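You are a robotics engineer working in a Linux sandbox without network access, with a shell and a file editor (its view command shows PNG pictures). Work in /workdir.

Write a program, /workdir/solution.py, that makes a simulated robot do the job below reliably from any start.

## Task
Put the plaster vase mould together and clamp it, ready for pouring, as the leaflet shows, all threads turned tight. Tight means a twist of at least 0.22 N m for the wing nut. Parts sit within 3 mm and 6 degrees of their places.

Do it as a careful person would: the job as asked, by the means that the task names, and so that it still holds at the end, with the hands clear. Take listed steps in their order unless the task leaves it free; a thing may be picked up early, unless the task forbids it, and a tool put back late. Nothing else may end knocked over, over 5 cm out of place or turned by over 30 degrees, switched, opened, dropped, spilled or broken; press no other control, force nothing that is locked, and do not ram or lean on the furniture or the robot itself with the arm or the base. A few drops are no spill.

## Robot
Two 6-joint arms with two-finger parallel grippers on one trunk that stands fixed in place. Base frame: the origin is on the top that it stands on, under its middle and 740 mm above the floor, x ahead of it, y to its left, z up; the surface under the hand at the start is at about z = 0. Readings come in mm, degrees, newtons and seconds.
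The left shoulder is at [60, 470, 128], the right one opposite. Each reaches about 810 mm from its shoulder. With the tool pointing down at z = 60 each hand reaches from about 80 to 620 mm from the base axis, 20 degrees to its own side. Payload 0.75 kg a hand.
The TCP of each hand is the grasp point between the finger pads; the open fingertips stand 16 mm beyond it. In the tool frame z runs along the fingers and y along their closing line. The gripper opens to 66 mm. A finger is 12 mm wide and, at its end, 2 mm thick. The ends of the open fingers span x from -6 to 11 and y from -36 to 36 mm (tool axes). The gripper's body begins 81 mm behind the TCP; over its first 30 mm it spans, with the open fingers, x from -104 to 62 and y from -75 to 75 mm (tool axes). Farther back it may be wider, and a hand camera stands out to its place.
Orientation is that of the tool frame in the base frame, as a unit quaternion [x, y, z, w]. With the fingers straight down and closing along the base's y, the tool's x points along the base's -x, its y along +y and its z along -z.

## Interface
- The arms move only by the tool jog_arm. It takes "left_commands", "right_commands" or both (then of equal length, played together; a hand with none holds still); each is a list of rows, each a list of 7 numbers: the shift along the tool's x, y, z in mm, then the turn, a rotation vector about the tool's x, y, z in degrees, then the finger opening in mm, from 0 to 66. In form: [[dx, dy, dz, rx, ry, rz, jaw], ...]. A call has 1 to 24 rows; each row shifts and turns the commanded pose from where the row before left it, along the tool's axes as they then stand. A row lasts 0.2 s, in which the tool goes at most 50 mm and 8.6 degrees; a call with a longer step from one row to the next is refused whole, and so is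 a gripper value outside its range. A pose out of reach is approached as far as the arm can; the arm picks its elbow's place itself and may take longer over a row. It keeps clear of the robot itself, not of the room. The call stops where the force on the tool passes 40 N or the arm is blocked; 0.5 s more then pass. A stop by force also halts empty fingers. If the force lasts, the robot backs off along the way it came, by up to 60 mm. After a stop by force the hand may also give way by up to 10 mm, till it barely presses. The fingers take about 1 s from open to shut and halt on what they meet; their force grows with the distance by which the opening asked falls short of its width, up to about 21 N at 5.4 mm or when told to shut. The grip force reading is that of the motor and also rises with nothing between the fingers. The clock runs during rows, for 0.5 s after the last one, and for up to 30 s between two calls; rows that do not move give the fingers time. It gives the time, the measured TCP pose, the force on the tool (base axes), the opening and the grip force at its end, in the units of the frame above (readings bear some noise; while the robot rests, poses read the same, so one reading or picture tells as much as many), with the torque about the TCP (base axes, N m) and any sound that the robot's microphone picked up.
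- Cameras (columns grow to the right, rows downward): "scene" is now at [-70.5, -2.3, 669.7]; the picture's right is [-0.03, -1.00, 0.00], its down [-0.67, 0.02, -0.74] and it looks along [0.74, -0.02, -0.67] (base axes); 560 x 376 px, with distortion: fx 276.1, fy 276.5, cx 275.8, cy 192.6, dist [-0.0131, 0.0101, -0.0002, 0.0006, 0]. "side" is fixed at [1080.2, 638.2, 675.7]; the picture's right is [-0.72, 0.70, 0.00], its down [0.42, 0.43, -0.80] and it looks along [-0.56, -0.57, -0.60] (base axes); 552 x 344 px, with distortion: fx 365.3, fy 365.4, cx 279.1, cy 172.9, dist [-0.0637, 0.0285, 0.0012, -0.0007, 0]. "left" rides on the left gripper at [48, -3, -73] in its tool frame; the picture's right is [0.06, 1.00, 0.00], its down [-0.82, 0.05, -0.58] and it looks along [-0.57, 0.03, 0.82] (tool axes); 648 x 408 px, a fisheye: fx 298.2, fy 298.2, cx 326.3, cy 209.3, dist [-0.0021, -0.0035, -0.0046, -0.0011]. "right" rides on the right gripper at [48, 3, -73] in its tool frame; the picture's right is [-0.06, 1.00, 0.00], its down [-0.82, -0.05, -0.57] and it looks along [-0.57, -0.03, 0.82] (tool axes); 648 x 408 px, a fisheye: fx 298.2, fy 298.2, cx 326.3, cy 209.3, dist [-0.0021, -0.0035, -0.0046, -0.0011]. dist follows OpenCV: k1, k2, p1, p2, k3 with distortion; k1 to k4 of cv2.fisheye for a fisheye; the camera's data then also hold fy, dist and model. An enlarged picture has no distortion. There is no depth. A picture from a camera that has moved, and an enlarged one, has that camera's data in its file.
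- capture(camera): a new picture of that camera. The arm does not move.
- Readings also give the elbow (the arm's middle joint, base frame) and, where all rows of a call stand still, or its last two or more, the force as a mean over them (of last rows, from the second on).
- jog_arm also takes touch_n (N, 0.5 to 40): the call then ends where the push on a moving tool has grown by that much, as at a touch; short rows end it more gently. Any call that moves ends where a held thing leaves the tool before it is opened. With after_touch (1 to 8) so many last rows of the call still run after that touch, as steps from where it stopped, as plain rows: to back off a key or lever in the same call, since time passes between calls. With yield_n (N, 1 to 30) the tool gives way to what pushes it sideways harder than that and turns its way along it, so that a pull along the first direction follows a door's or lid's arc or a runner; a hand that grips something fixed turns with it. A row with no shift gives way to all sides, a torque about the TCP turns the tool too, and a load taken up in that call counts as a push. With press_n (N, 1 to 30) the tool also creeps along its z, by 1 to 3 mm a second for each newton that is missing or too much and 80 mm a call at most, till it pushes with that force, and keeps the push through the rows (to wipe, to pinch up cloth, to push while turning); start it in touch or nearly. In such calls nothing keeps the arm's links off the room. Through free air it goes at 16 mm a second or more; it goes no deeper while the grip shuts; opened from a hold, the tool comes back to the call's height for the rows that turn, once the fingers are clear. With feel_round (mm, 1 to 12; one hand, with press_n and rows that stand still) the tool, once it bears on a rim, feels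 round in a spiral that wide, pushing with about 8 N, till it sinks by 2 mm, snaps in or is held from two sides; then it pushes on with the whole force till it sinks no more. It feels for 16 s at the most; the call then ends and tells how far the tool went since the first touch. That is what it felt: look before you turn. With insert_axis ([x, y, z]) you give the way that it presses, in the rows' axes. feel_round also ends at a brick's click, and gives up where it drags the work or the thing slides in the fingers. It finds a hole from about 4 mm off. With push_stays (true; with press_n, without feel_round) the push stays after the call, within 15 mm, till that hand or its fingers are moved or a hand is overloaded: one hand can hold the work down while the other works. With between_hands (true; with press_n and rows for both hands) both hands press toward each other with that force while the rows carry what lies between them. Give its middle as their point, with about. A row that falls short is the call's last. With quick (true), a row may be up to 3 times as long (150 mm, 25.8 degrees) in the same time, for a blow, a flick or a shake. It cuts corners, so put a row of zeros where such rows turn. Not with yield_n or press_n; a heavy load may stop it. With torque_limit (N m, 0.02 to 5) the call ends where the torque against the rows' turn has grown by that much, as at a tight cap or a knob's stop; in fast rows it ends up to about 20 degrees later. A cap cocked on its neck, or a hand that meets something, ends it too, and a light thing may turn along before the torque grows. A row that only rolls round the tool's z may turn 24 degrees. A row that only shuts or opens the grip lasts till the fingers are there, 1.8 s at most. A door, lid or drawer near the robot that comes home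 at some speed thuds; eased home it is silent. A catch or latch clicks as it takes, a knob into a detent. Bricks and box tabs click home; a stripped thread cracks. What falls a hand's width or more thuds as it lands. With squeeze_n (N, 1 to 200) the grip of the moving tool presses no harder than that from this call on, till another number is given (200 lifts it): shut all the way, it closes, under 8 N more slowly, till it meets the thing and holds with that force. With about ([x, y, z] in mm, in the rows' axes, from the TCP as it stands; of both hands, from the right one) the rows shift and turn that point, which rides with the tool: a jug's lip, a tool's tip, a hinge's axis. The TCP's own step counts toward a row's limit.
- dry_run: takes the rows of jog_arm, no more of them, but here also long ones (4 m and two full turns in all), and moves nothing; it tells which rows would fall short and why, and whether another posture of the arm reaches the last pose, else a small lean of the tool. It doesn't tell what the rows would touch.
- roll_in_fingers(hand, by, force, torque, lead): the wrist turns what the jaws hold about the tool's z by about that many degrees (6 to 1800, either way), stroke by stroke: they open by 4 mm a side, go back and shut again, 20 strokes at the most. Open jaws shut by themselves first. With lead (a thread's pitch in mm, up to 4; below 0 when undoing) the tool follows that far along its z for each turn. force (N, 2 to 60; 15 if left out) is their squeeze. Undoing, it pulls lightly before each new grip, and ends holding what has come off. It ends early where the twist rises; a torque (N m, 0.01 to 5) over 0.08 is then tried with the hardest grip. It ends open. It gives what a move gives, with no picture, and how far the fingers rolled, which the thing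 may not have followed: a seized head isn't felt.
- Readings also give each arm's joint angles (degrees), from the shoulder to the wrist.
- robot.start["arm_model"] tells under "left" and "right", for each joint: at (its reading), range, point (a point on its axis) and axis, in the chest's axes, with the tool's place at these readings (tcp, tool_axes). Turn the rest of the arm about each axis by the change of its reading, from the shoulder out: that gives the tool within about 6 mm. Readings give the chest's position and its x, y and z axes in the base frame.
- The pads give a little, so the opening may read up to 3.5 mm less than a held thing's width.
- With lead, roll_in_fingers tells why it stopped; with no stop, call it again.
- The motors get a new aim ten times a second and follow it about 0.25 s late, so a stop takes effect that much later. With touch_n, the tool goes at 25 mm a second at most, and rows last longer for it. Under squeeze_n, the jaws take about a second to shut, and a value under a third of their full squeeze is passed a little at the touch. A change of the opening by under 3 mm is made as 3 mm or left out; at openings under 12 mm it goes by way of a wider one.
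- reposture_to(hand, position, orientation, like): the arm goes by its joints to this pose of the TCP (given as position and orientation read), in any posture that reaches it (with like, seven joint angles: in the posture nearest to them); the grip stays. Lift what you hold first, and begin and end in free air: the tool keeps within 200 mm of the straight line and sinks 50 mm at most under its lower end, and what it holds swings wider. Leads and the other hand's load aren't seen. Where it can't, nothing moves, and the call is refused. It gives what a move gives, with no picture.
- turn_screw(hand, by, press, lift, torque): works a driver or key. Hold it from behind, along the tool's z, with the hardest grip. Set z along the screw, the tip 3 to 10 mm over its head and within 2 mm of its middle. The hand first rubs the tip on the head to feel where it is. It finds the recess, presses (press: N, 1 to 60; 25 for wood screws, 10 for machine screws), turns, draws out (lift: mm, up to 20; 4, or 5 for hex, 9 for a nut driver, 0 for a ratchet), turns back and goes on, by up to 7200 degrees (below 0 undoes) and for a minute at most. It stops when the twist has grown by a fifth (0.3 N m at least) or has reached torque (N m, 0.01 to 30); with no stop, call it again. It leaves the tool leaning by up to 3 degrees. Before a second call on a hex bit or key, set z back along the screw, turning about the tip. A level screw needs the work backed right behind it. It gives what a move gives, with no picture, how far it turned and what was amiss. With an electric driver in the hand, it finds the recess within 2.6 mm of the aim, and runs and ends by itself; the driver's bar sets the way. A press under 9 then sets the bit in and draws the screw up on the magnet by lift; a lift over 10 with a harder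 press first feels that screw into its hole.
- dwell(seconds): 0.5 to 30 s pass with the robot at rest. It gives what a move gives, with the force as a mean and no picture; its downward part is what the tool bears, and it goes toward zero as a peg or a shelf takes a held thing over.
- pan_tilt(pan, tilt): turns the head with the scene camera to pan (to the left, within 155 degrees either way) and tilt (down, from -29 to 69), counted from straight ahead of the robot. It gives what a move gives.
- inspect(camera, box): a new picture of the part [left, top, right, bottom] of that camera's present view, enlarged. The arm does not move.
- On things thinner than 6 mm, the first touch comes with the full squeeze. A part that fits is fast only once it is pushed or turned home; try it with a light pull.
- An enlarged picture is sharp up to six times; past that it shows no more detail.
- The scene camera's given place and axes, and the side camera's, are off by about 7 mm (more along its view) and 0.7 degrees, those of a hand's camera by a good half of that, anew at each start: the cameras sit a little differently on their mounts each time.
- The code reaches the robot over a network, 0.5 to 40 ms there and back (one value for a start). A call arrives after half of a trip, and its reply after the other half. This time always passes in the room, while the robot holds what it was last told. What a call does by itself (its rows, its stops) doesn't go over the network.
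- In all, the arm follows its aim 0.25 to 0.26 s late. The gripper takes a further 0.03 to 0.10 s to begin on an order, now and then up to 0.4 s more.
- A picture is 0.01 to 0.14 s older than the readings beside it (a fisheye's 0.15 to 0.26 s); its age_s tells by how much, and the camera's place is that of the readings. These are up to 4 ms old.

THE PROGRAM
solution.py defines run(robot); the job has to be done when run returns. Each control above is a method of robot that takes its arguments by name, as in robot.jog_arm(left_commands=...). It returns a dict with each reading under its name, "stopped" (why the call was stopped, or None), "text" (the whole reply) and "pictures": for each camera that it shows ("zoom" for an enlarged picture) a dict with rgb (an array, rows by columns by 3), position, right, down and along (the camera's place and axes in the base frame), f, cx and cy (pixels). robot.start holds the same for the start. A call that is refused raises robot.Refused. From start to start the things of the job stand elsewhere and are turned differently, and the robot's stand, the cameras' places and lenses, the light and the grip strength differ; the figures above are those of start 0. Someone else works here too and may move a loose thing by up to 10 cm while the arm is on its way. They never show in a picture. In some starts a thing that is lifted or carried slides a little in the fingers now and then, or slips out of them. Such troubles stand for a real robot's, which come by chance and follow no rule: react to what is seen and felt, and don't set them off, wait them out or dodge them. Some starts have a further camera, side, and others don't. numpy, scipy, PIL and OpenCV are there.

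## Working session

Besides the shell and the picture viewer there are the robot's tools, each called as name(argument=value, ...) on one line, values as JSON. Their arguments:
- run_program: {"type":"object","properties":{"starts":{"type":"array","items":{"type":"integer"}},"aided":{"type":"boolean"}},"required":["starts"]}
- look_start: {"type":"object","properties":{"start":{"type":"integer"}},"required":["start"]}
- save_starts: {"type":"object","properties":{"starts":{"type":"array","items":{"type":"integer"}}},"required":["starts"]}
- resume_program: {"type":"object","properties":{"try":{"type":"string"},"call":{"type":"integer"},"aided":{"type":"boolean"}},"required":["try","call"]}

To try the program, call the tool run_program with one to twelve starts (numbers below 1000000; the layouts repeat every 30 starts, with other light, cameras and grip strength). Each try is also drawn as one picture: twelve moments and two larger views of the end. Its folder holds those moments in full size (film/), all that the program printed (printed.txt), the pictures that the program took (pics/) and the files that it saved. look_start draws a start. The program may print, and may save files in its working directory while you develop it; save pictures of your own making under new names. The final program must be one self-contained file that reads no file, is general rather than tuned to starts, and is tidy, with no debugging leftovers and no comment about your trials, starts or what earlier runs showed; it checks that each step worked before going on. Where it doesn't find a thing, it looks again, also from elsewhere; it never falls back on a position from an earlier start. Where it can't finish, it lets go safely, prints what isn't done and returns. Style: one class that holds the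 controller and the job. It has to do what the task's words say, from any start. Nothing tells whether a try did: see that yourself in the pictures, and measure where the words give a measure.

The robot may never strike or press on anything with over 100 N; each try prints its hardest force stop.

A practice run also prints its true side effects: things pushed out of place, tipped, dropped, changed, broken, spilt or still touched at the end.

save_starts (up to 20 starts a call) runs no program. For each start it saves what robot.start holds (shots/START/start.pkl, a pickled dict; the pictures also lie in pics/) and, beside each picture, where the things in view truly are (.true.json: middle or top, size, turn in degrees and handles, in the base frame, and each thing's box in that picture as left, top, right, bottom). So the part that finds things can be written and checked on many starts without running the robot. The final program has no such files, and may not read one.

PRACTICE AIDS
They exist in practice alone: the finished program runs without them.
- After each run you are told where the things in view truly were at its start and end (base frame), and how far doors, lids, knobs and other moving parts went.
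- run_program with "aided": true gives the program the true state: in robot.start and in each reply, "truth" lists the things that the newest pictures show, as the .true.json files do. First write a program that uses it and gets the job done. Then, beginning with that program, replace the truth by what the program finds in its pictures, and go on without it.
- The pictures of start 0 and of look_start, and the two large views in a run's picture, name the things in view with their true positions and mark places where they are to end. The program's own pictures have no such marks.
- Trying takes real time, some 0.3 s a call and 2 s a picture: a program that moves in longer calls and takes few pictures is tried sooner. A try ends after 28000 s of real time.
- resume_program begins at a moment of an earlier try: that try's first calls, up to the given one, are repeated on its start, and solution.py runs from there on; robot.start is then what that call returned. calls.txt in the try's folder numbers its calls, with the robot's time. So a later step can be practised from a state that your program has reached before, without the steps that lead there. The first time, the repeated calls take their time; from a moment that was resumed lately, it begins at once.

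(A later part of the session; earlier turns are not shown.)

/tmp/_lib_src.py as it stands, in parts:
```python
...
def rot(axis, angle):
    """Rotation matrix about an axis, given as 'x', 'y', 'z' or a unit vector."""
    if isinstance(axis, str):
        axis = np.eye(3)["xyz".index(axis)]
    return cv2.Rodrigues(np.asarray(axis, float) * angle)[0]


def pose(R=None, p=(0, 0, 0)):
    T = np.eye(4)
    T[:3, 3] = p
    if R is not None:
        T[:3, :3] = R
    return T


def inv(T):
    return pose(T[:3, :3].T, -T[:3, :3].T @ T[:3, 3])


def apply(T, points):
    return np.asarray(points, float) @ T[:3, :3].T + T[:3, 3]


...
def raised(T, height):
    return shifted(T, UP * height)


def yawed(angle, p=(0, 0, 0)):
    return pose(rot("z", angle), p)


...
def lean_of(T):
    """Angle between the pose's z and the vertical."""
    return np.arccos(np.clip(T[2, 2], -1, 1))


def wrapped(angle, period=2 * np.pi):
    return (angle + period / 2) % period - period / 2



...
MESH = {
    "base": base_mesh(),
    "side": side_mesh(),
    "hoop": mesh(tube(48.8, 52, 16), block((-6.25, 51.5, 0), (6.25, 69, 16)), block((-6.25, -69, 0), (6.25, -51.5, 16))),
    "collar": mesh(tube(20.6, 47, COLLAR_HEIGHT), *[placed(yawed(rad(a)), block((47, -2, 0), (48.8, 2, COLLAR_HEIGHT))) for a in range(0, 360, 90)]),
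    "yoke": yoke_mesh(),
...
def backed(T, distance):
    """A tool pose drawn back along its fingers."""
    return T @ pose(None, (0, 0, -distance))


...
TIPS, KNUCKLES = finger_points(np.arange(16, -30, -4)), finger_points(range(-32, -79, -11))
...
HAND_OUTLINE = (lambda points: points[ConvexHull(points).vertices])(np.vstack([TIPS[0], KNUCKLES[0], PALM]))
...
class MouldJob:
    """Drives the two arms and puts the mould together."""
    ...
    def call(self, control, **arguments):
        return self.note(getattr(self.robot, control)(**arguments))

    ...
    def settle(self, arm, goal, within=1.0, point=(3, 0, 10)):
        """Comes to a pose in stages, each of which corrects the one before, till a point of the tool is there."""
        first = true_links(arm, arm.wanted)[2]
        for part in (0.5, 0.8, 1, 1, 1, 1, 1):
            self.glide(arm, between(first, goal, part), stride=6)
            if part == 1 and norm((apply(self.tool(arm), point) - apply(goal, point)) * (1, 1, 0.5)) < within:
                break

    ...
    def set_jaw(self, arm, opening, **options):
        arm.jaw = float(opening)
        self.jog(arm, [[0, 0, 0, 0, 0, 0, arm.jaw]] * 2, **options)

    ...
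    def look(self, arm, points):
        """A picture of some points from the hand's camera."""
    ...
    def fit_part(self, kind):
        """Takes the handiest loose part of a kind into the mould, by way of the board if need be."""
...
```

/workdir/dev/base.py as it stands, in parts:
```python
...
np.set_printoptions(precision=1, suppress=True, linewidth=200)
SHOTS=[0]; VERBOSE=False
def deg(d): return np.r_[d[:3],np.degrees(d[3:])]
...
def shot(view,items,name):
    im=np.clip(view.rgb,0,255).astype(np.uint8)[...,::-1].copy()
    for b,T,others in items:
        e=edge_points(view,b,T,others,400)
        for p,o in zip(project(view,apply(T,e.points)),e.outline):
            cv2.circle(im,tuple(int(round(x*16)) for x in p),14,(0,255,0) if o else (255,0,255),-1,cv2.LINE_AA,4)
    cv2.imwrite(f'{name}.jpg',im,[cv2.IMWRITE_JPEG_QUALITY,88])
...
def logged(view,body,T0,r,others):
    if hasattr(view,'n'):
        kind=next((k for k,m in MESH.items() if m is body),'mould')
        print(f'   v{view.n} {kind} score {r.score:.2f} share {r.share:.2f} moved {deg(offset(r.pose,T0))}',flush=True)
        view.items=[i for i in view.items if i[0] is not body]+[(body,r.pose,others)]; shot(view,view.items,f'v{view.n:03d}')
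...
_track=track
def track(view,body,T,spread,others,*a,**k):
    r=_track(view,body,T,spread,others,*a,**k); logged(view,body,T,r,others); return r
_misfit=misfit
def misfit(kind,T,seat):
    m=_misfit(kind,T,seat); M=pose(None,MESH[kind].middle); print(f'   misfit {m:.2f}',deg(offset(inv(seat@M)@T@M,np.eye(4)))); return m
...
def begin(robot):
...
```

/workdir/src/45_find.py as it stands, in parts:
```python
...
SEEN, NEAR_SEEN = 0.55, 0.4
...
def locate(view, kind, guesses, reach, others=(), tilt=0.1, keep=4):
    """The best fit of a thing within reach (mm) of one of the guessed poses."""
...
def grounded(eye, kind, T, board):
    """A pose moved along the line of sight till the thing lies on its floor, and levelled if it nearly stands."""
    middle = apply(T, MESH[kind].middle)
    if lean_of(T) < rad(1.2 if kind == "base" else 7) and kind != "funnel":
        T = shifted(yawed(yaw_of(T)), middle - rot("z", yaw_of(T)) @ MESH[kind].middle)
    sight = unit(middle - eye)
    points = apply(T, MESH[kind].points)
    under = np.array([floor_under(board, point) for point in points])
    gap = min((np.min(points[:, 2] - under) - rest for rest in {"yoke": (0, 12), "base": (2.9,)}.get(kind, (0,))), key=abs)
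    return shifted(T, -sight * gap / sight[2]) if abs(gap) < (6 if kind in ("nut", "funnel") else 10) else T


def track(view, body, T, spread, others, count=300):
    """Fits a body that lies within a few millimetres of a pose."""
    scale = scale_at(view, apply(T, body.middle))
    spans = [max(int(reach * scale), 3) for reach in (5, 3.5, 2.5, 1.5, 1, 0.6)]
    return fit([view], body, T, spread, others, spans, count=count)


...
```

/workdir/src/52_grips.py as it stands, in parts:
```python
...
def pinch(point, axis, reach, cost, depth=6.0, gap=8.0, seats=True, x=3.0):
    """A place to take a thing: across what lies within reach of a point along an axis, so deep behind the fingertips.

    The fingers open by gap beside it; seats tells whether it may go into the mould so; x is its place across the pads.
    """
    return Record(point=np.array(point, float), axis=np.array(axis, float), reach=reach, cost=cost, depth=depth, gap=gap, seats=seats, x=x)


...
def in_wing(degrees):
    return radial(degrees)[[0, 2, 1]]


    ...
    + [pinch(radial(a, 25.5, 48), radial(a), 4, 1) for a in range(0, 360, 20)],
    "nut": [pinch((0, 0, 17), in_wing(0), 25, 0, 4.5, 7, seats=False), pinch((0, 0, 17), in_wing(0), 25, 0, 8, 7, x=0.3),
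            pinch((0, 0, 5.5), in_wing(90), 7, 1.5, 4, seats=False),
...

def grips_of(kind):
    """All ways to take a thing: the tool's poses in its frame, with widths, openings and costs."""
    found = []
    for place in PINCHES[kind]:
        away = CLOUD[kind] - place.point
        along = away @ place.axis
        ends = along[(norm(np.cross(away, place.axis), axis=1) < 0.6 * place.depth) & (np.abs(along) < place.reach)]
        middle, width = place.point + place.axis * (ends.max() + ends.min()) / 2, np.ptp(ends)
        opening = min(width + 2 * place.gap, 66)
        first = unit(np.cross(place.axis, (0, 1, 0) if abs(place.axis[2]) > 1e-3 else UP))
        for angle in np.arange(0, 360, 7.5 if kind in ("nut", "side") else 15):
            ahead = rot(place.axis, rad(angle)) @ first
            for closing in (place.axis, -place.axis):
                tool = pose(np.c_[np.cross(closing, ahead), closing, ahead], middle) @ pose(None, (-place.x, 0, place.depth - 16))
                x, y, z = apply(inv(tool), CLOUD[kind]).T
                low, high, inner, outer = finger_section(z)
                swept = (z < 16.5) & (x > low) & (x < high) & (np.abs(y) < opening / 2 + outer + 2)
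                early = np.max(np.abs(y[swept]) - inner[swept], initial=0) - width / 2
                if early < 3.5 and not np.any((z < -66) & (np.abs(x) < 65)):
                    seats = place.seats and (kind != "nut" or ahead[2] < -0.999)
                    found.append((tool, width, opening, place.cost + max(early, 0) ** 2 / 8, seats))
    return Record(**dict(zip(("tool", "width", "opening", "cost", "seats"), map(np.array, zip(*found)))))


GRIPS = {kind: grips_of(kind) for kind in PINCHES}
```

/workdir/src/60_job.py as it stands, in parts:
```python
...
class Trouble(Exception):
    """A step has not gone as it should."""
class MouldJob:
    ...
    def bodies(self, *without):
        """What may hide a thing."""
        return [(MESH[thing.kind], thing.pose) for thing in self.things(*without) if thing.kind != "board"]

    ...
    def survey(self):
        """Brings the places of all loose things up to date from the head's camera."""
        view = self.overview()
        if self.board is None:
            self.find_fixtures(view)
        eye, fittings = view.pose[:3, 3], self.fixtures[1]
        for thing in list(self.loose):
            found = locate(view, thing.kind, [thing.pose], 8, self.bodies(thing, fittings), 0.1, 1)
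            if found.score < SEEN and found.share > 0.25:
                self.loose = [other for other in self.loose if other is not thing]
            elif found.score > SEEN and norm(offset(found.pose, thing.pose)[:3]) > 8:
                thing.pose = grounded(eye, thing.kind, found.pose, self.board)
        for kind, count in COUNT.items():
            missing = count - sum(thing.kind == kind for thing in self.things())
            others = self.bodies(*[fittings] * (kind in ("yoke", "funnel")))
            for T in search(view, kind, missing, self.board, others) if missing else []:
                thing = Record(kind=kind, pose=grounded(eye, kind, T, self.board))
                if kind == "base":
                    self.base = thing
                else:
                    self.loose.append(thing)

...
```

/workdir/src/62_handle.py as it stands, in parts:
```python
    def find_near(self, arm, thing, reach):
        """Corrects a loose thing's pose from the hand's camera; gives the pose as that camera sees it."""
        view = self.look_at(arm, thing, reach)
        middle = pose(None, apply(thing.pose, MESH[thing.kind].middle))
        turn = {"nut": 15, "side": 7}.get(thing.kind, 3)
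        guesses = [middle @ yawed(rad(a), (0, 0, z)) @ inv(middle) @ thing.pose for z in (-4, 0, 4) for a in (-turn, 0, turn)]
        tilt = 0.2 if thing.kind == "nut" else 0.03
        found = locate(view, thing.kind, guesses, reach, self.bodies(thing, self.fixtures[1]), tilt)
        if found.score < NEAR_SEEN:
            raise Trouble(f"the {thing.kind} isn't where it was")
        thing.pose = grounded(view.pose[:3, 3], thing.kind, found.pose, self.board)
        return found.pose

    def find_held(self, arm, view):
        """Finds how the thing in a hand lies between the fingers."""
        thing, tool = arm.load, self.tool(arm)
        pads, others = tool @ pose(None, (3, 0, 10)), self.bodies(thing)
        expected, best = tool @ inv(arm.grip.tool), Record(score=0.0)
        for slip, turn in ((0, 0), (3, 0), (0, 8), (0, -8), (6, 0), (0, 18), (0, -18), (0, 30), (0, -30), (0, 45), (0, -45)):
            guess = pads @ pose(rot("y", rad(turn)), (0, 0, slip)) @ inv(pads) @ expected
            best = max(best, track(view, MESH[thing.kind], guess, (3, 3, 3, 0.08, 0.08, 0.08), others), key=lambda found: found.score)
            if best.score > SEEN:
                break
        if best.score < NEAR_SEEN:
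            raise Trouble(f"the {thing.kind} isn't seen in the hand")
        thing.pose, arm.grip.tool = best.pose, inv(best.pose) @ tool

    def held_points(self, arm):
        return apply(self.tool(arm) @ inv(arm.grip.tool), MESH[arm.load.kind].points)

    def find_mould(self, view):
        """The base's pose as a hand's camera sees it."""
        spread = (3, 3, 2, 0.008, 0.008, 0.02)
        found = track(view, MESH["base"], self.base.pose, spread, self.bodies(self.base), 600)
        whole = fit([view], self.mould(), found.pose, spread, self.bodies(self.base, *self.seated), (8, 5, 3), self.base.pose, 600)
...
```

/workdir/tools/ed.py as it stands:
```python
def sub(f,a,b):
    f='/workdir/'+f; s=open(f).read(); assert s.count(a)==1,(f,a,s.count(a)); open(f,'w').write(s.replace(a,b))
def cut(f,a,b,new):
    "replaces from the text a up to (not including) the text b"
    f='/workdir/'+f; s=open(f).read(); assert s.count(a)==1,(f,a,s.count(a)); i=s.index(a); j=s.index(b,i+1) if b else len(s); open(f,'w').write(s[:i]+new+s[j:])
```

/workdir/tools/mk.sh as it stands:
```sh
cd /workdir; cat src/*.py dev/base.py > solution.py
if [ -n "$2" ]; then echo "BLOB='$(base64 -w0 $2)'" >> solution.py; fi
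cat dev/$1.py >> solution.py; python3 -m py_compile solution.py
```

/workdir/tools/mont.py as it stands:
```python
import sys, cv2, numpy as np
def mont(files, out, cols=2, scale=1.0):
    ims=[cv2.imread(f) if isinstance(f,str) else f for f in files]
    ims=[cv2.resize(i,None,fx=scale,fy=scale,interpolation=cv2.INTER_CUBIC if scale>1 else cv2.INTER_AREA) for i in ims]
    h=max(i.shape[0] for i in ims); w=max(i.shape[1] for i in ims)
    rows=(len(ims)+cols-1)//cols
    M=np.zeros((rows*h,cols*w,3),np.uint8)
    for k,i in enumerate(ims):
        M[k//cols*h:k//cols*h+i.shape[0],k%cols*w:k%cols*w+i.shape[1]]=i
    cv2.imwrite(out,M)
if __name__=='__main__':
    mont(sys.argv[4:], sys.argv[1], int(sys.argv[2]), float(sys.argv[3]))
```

```bash
cd /workdir && PYTHONPATH=tools python3 - <<'E'
from ed import *
cut('src/52_grips.py','''    "nut": [pinch(''','''}


def grips_of''','''    "nut": [pinch((0, 0, 6), (0, 1, 0), 10, 0, 3.5, x=1.5), pinch((0, 0, 5.5), in_wing(90), 7, 1.5, 6, 5, seats=False)]
    + [pinch((0, 0, 18), in_wing(0), 25, cost, depth, 7, seats=False) for depth, cost in ((6, 0), (3, 2))]
    + [pinch((s * 14.2, 0, 12.3), in_wing(-s * 32.7), 9, 1.5, 6, 6, seats=False) for s in (1, -1)],
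''')
sub('src/45_find.py','''def track(view''','''def unrolled(T):
    """A lying nut's pose with its wings level, as it rolls freely on its boss."""
    if abs(T[2, 2]) > 0.7:
        return T
    return T @ yawed(wrapped(-np.arctan2(T[2, 0], T[2, 1]), np.pi))


def track(view''')
sub('src/45_find.py','''    middle = apply(T, MESH[kind].middle)
    if lean_of(T) < rad(1.2''','''    middle = apply(T, MESH[kind].middle)
    if lean_of(T) < rad(1.2''')
cut('src/62_handle.py','''        middle = pose(None, apply(thing.pose''','''    def held_points''','''        middle = pose(None, apply(thing.pose, MESH[thing.kind].middle))
        nut, turn = thing.kind == "nut", {"nut": 15, "side": 7}.get(thing.kind, 3)
        variants = [thing.pose @ yawed(rad(a)) for a in (-20, 0, 20)] if nut else [raised(thing.pose, z) for z in (-4, 0, 4)]
        guesses = [middle @ yawed(rad(a)) @ inv(middle) @ T for T in variants for a in (-turn, 0, turn)]
        found = locate(view, thing.kind, guesses, reach, self.bodies(thing, self.fixtures[1]), 0.2 if nut else 0.03)
        if found.score < NEAR_SEEN:
            raise Trouble(f"the {thing.kind} isn't where it was")
        thing.pose = grounded(view.pose[:3, 3], thing.kind, found.pose, self.board)
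        if nut:
            thing.pose, found.pose = unrolled(thing.pose), unrolled(found.pose)
        return found.pose

    def find_held(self, arm, view):
        """Finds how the thing in a hand lies between the fingers; it may have slid or turned there."""
        thing, tool = arm.load, self.tool(arm)
        pads, others = tool @ pose(None, (3, 0, 10)), self.bodies(thing)
        changes = [np.eye(4), raised(np.eye(4), 3), raised(np.eye(4), 6)]
        changes += [pose(rot(axis, rad(sign * turn))) for turn in (9, 18, 30, 45) for sign in (1, -1)
                    for axis in ("yzx" if thing.kind == "nut" else "y")]
        best = Record(score=0.0)
        for change in changes:
            guess = pads @ change @ inv(pads) @ tool @ inv(arm.grip.tool)
            found = track(view, MESH[thing.kind], guess, (3, 3, 3, 0.1, 0.1, 0.1), others)
            best = max(best, found, key=lambda found: found.score)
            if best.score > (0.68 if thing.kind == "nut" else SEEN):
                break
        if best.score < NEAR_SEEN:
            raise Trouble(f"the {thing.kind} isn't seen in the hand")
        thing.pose, arm.grip.tool = best.pose, inv(best.pose) @ tool

''')
sub('src/60_job.py','''                thing = Record(kind=kind, pose=grounded(eye, kind, T, self.board))
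''','''                T = grounded(eye, kind, T, self.board)
                thing = Record(kind=kind, pose=unrolled(T) if kind == "nut" else T)
''')
sub('dev/base.py','''    r=_track(view,body,T,spread,others,*a,**k); logged(view,body,T,r,others); return r''','''    r=_track(view,body,T,spread,others,*a,**k)
    if r.score>getattr(view,'best',{}).get(id(body),0): view.best={**getattr(view,'best',{}),id(body):r.score+.03}; logged(view,body,T,r,others)
    return r''')
sub('dev/base.py','VERBOSE=False','VERBOSE=True')
E
cat > /tmp/a.py <<'E'
import sys; sys.path.insert(0,'/workdir/tools')
from lib import *
G=GRIPS['nut']; print(len(G.tool),G.seats.sum())
for w in np.unique(G.width.round(1)): print(w,(G.width.round(1)==w).sum())
T=pose(rot('z',.3)@rot('x',np.pi/2)@rot('z',.3)); print(unrolled(T))
T=pose(rot('z',.3)@rot('x',-np.pi/2)@rot('z',-.3)); print(unrolled(T))
E
python3 /tmp/a.py; sh tools/mk.sh t9 runs/032_start7/cp_6.pkl
```

```text
360 2
11.0 16
11.7 56
17.0 96
40.9 96
41.2 96
[[ 0.96  0.    0.3   0.  ]
 [ 0.3   0.   -0.96  0.  ]
 [-0.    1.    0.    0.  ]
 [ 0.    0.    0.    1.  ]]
[[ 0.96  0.   -0.3   0.  ]
 [ 0.3   0.    0.96  0.  ]
 [ 0.   -1.    0.    0.  ]
 [ 0.    0.    0.    1.  ]]
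```

resume_program(try="032_start7", call=319, aided=true)

```text
start 7: the program crashed; ended at 539 s after 14 calls; force stops 0; side effects: none; picture: runs/034_start7/film.png
truly, at the start (base frame, mm): mould base middle [401.0, 14.0, 81.0], turned -105.0 degrees; plaster mould side middle [359.0, -247.0, 50.0], turned -55.0 degrees; plaster mould side middle [479.0, -173.0, 50.0], turned -109.0 degrees; plaster mould side middle [389.0, -329.0, 50.0], turned -71.0 degrees; plaster mould side middle [479.0, -323.0, 50.0], turned -36.0 degrees; mould hoop middle [555.0, 256.0, 20.0], turned -93.0 degrees; plaster mould collar middle [596.0, 449.0, 21.0], turned -44.0 degrees; wooden yoke middle [327.0, 328.0, 29.0], turned 91.0 degrees; slip funnel middle [410.0, 404.0, 41.0], turned 91.0 degrees; wing nut middle [637.0, 42.0, 8.0], turned 132.0 degrees; wing nut middle [399.0, 182.0, 21.0], turned -173.0 degrees; vase mould leaflet middle [161.0, 85.0, 133.0], turned 92.0 degrees; mould ware board middle [458.0, 60.0, 16.0], turned 91.0 degrees
truly, at the end (base frame, mm): mould base middle [401.0, 14.0, 81.0], turned -105.0 degrees; plaster mould side middle [369.0, 22.0, 78.0], turned 166.0 degrees; plaster mould side middle [393.0, -18.0, 78.0], turned -104.0 degrees; plaster mould side middle [409.0, 46.0, 78.0], turned 75.0 degrees; plaster mould side middle [433.0, 6.0, 78.0], turned -14.0 degrees; mould hoop middle [402.0, 14.0, 80.0], turned -104.0 degrees; plaster mould collar middle [401.0, 14.0, 119.0], turned -14.0 degrees; wooden yoke middle [402.0, 14.0, 133.0], turned -105.0 degrees; slip funnel middle [410.0, 404.0, 41.0], turned 91.0 degrees; wing nut middle [638.0, 42.0, 8.0], turned 131.0 degrees; wing nut middle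 [408.0, 163.0, 20.0], turned 160.0 degrees; mould ware board middle [458.0, 60.0, 16.0], turned 91.0 degrees; vase mould leaflet middle [161.0, 85.0, 133.0], turned 92.0 degrees
   plan nut left cost 11.6 n2 lean 30/60 w41 at [ 0.   7.2 25.6] to [555.6 417.9  12.1] 1.8s
   plan nut None 0.4s
   plan nut left cost 11.6 n2 lean 30/60 w41 at [ 0.   7.2 25.6] to [555.6 417.9  12.1] 2.0s
   v1 nut score 0.81 share 0.90 moved [ -3.6  -0.7  -0.6   2.2 -16.1  -0.3]
   closed 0.0 21.8
Traceback (most recent call last):
  File "solution.py", line 1659, in run
    job=begin(robot); job.fit_part('nut')
                      ~~~~~~~~~~~~^^^^^^^
  File "solution.py", line 1554, in fit_part
    arm = self.pick(thing, goals)
  File "solution.py", line 1492, in pick
    self.grasp(arm, goal, move.grip)
    ~~~~~~~~~~^^^^^^^^^^^^^^^^^^^^^^
  File "solution.py", line 1486, in grasp
    raise Trouble("the fingers have not closed on the thing")
<run_path>.Trouble: the fingers have not closed on the thing
```

```bash
cd /workdir && ls runs/034_start7/film runs/034_start7/pics | tail -30; tail -15 runs/034_start7/calls.txt
```

```text
runs/034_start7/film:
00_514s.png
01_514s.png
02_514s.png
03_514s.png
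04_514s.png
05_514s.png
06_539s.png
07_539s.png
08_539s.png
09_539s.png
10_539s.png
11_539s.png

runs/034_start7/pics:
365_zoom.json
365_zoom.png
369_zoom.json
369_zoom.png
319 513.5 s inspect
320 523.3 s jog_arm
321 524.2 s jog_arm
322 525.2 s dwell
323 525.2 s inspect
324 526.9 s jog_arm
325 528.2 s jog_arm
326 529.4 s jog_arm
327 530.5 s jog_arm
328 531.6 s jog_arm
329 532.5 s jog_arm
330 534.2 s jog_arm
331 535.1 s jog_arm
332 536.8 s jog_arm
333 539.0 s jog_arm
```

```bash
cd /workdir && cat > dev/t10.py <<'E'
def snap(job,arm,tag):
    job.call('dwell',seconds=.5); v=job.look(arm,apply(job.tool(arm),[(0,-30,10),(0,30,10),(0,0,30)])); shot(v,[],f'v{v.n:03d}')
    print(tag,'v',v.n,'open',arm.opening,'tip',apply(job.tool(arm),(3,0,16)),[(t['centre'],t['yaw'],t.get('tilt'),t['foot_top_z']) for t in job.truth if 'nut' in t['name'] and t['centre'][0]<620])
def grasp(self,arm,goal,grip):
    arm.jaw = float(grip.opening)
    self.settle(arm, backed(goal, 20), 2.5)
    self.settle(arm, goal, 1.5); print('goal tip',apply(goal,(3,0,16)))
    snap(self,arm,'before')
    for o in (47,43,40,37,34,0):
        self.set_jaw(arm,o); snap(self,arm,o)
    raise SystemExit
MouldJob.grasp=grasp
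def run(robot):
    job=begin(robot); job.fit_part('nut')
E
sh tools/mk.sh t10 runs/032_start7/cp_6.pkl
```

```text
(no output)
```

resume_program(try="032_start7", call=319, aided=true)

```text
start 7: the program ran to its end; ended at 546 s after 30 calls; force stops 0; side effects: mould nut is still touched; picture: runs/035_start7/film.png
truly, at the start (base frame, mm): mould base middle [401.0, 14.0, 81.0], turned -105.0 degrees; plaster mould side middle [359.0, -247.0, 50.0], turned -55.0 degrees; plaster mould side middle [479.0, -173.0, 50.0], turned -109.0 degrees; plaster mould side middle [389.0, -329.0, 50.0], turned -71.0 degrees; plaster mould side middle [479.0, -323.0, 50.0], turned -36.0 degrees; mould hoop middle [555.0, 256.0, 20.0], turned -93.0 degrees; plaster mould collar middle [596.0, 449.0, 21.0], turned -44.0 degrees; wooden yoke middle [327.0, 328.0, 29.0], turned 91.0 degrees; slip funnel middle [410.0, 404.0, 41.0], turned 91.0 degrees; wing nut middle [637.0, 42.0, 8.0], turned 132.0 degrees; wing nut middle [399.0, 182.0, 21.0], turned -173.0 degrees; vase mould leaflet middle [161.0, 85.0, 133.0], turned 92.0 degrees; mould ware board middle [458.0, 60.0, 16.0], turned 91.0 degrees
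truly, at the end (base frame, mm): mould base middle [401.0, 14.0, 81.0], turned -105.0 degrees; plaster mould side middle [369.0, 22.0, 78.0], turned 166.0 degrees; plaster mould side middle [393.0, -18.0, 78.0], turned -104.0 degrees; plaster mould side middle [409.0, 46.0, 78.0], turned 75.0 degrees; plaster mould side middle [433.0, 6.0, 78.0], turned -14.0 degrees; mould hoop middle [402.0, 14.0, 80.0], turned -104.0 degrees; plaster mould collar middle [401.0, 14.0, 119.0], turned -14.0 degrees; wooden yoke middle [402.0, 14.0, 133.0], turned -105.0 degrees; slip funnel middle [410.0, 404.0, 41.0], turned 91.0 degrees; wing nut middle [638.0, 42.0, 8.0], turned 131.0 degrees; wing nut middle [410.0, 176.0, 22.0], turned 156.0 degrees; mould ware board middle [458.0, 60.0, 16.0], turned 91.0 degrees; vase mould leaflet middle [161.0, 85.0, 133.0], turned 92.0 degrees
   plan nut left cost 11.6 n2 lean 30/60 w41 at [ 0.   7.2 25.6] to [555.6 417.9  12.1] 1.7s
   plan nut None 0.4s
   plan nut left cost 11.6 n2 lean 30/60 w41 at [ 0.   7.2 25.6] to [555.6 417.9  12.1] 1.7s
   v1 nut score 0.82 share 0.89 moved [ -3.6  -0.6  -0.2   2.2 -16.3  -0.5]
goal tip [408.5 183.   15.2]
before v 2 open 54.9 tip [409.6 182.8  15.4] [([396.0, 182.0, 20.0], -173.0, 90, [6.0, 34.0])]
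47 v 3 open 46.8 tip [409.6 182.   15.4] [([396.0, 182.0, 20.0], -173.0, 90, [6.0, 34.0])]
43 v 4 open 43.1 tip [409.7 182.2  15.3] [([397.0, 182.0, 20.0], -174.0, 90, [6.0, 34.0])]
40 v 5 open 40.0 tip [409.5 181.4  15.6] [([397.0, 182.0, 21.0], -175.0, 87, [5.0, 36.0])]
37 v 6 open 37.5 tip [409.7 181.1  15.7] [([399.0, 183.0, 23.0], -177.0, 77, [4.0, 42.0])]
34 v 7 open 34.7 tip [409.9 180.7  16. ] [([399.0, 183.0, 25.0], 177.0, 70, [3.0, 47.0])]
   closed 11.2 31.6
0 v 8 open 11.2 tip [410.1 181.1  15.8] [([410.0, 176.0, 22.0], 156.0, 102, [10.0, 33.0])]
```

```bash
cd /workdir && python3 tools/mont.py view/a.png 4 0.55 runs/035_start7/v00[1-8].jpg
```

```text
(no output)
```

View /workdir/view/a.png

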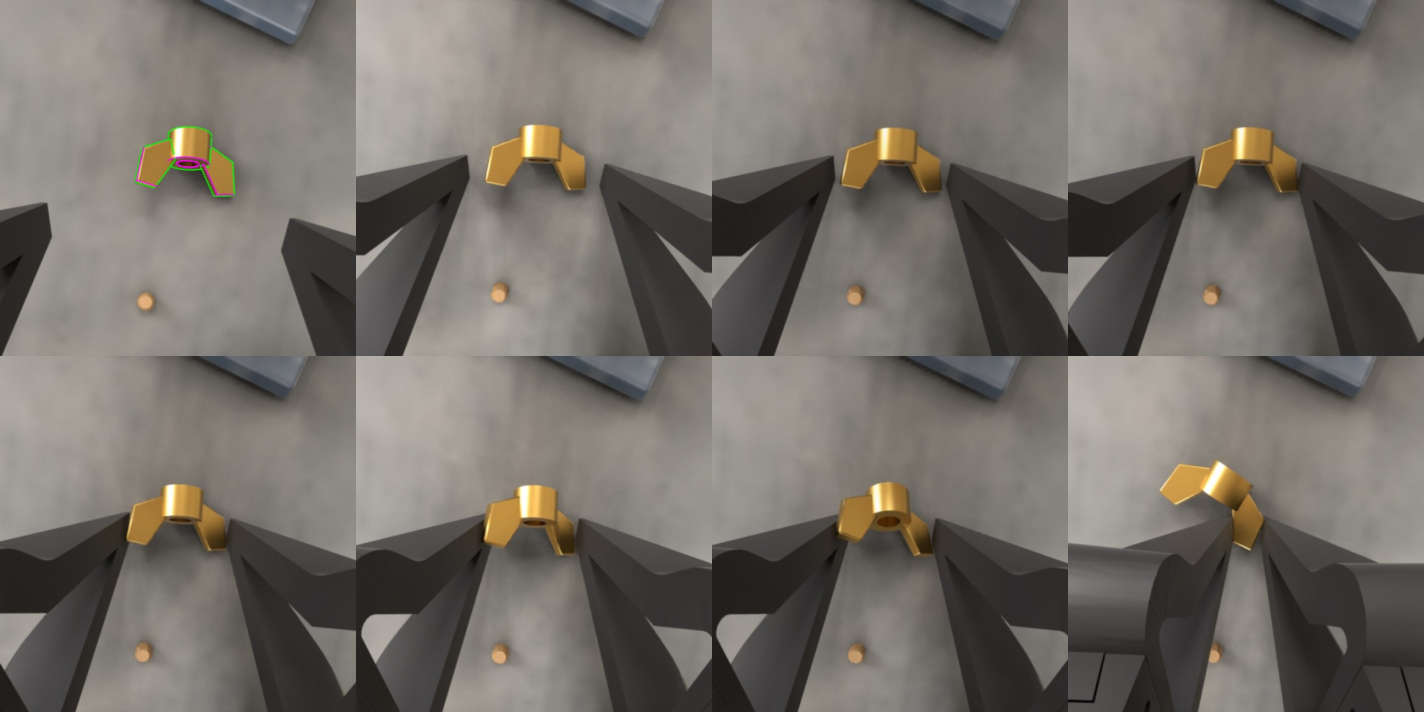

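```bash
cd /workdir && PYTHONPATH=tools python3 - <<'E'
from ed import *
sub('src/52_grips.py','''    + [pinch((0, 0, 18), in_wing(0), 25, cost, depth, 7, seats=False) for depth, cost in ((6, 0), (3, 2))]
''','')
sub('src/52_grips.py','''9, 1.5, 6, 6, seats=False) for s in (1, -1)],''','''9, cost, depth, 5, seats=False)
       for s in (1, -1) for depth, cost in ((6, 0), (3.5, 2))],''')
E
cat > /tmp/a.py <<'E'
import sys; sys.path.insert(0,'/workdir/tools')
from lib import *
G=GRIPS['nut']; print(len(G.tool),G.seats.sum())
for k,T in enumerate(G.tool):
    if 11.3<G.width[k]<14 and T[0,3]>0:
        l1=np.degrees(np.arccos(abs(T[1,2]))); l2=np.degrees(np.arccos(-T[2,2]))
        low=(apply(T,TIPS[0]+G.opening[k]*TIPS[1])[:,2].min(),apply(T,HAND_OUTLINE)[:,2].min())
        if l1<62 and l2<62: print(f'{l1:.0f}/{l2:.0f} w{G.width[k]:.1f} cost {G.cost[k]:.1f} low',np.round(low,1),T[:3,3],T[:3,0])
E
python3 /tmp/a.py
```

```text
262 2
38/59 w11.7 cost 1.1 low [ -1.  -34.5] [16.01  9.76 15.54] [ 0.43 -0.61  0.67]
45/53 w11.7 cost 1.1 low [ -1.2 -16.8] [16.68  9.19 16.59] [ 0.38 -0.71  0.6 ]
52/48 w11.7 cost 1.1 low [-1.2  1.2] [17.31  8.47 17.56] [ 0.33 -0.79  0.51]
60/43 w11.7 cost 0.8 low [-1.1  4.8] [17.88  7.6  18.45] [ 0.27 -0.87  0.42]
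60/43 w11.7 cost 1.1 low [-1.1  4.8] [17.88 -7.6  18.45] [0.27 0.87 0.42]
52/48 w11.7 cost 1.1 low [-1.2  1.2] [17.31 -8.47 17.56] [0.33 0.79 0.51]
45/53 w11.7 cost 0.8 low [ -1.2 -16.8] [16.68 -9.19 16.59] [0.38 0.71 0.6 ]
38/59 w11.7 cost 0.8 low [ -1.  -34.5] [16.01 -9.76 15.54] [0.43 0.61 0.67]
38/59 w11.7 cost 2.4 low [-0.8  5.1] [19.41  8.09 20.83] [-0.43  0.61 -0.67]
38/59 w11.7 cost 2.0 low [  0.2 -33.2] [16.83 11.74 16.82] [ 0.43 -0.61  0.67]
45/53 w11.7 cost 2.8 low [-0.6  5.3] [19.93  6.72 21.65] [-0.38  0.71 -0.6 ]
45/53 w11.7 cost 2.0 low [  0.3 -15.3] [17.64 10.96 18.08] [ 0.38 -0.71  0.6 ]
52/48 w11.7 cost 2.3 low [-0.3  5.6] [20.35  5.23 22.3 ] [-0.33  0.79 -0.51]
52/48 w11.7 cost 2.0 low [0.5 2.9] [18.38  9.99 19.23] [ 0.33 -0.79  0.51]
60/43 w11.7 cost 2.3 low [0.1 5.9] [20.67  3.65 22.79] [-0.27  0.87 -0.42]
60/43 w11.7 cost 2.0 low [0.7 6.6] [19.05  8.85 20.27] [ 0.27 -0.87  0.42]
60/43 w11.7 cost 2.0 low [0.7 6.6] [19.05 -8.85 20.27] [0.27 0.87 0.42]
60/43 w11.7 cost 2.0 low [0.1 5.9] [20.67 -3.65 22.79] [-0.27 -0.87 -0.42]
52/48 w11.7 cost 2.0 low [0.5 2.9] [18.38 -9.99 19.23] [0.33 0.79 0.51]
52/48 w11.7 cost 2.1 low [-0.3  5.6] [20.35 -5.23 22.3 ] [-0.33 -0.79 -0.51]
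45/53 w11.7 cost 2.1 low [  0.3 -15.3] [ 17.64 -10.96  18.08] [0.38 0.71 0.6 ]
45/53 w11.7 cost 2.6 low [-0.6  5.3] [19.93 -6.72 21.65] [-0.38 -0.71 -0.6 ]
38/59 w11.7 cost 2.0 low [  0.2 -33.2] [ 16.83 -11.74  16.82] [0.43 0.61 0.67]
38/59 w11.7 cost 3.1 low [-0.8  5.1] [19.41 -8.09 20.83] [-0.43 -0.61 -0.67]
```

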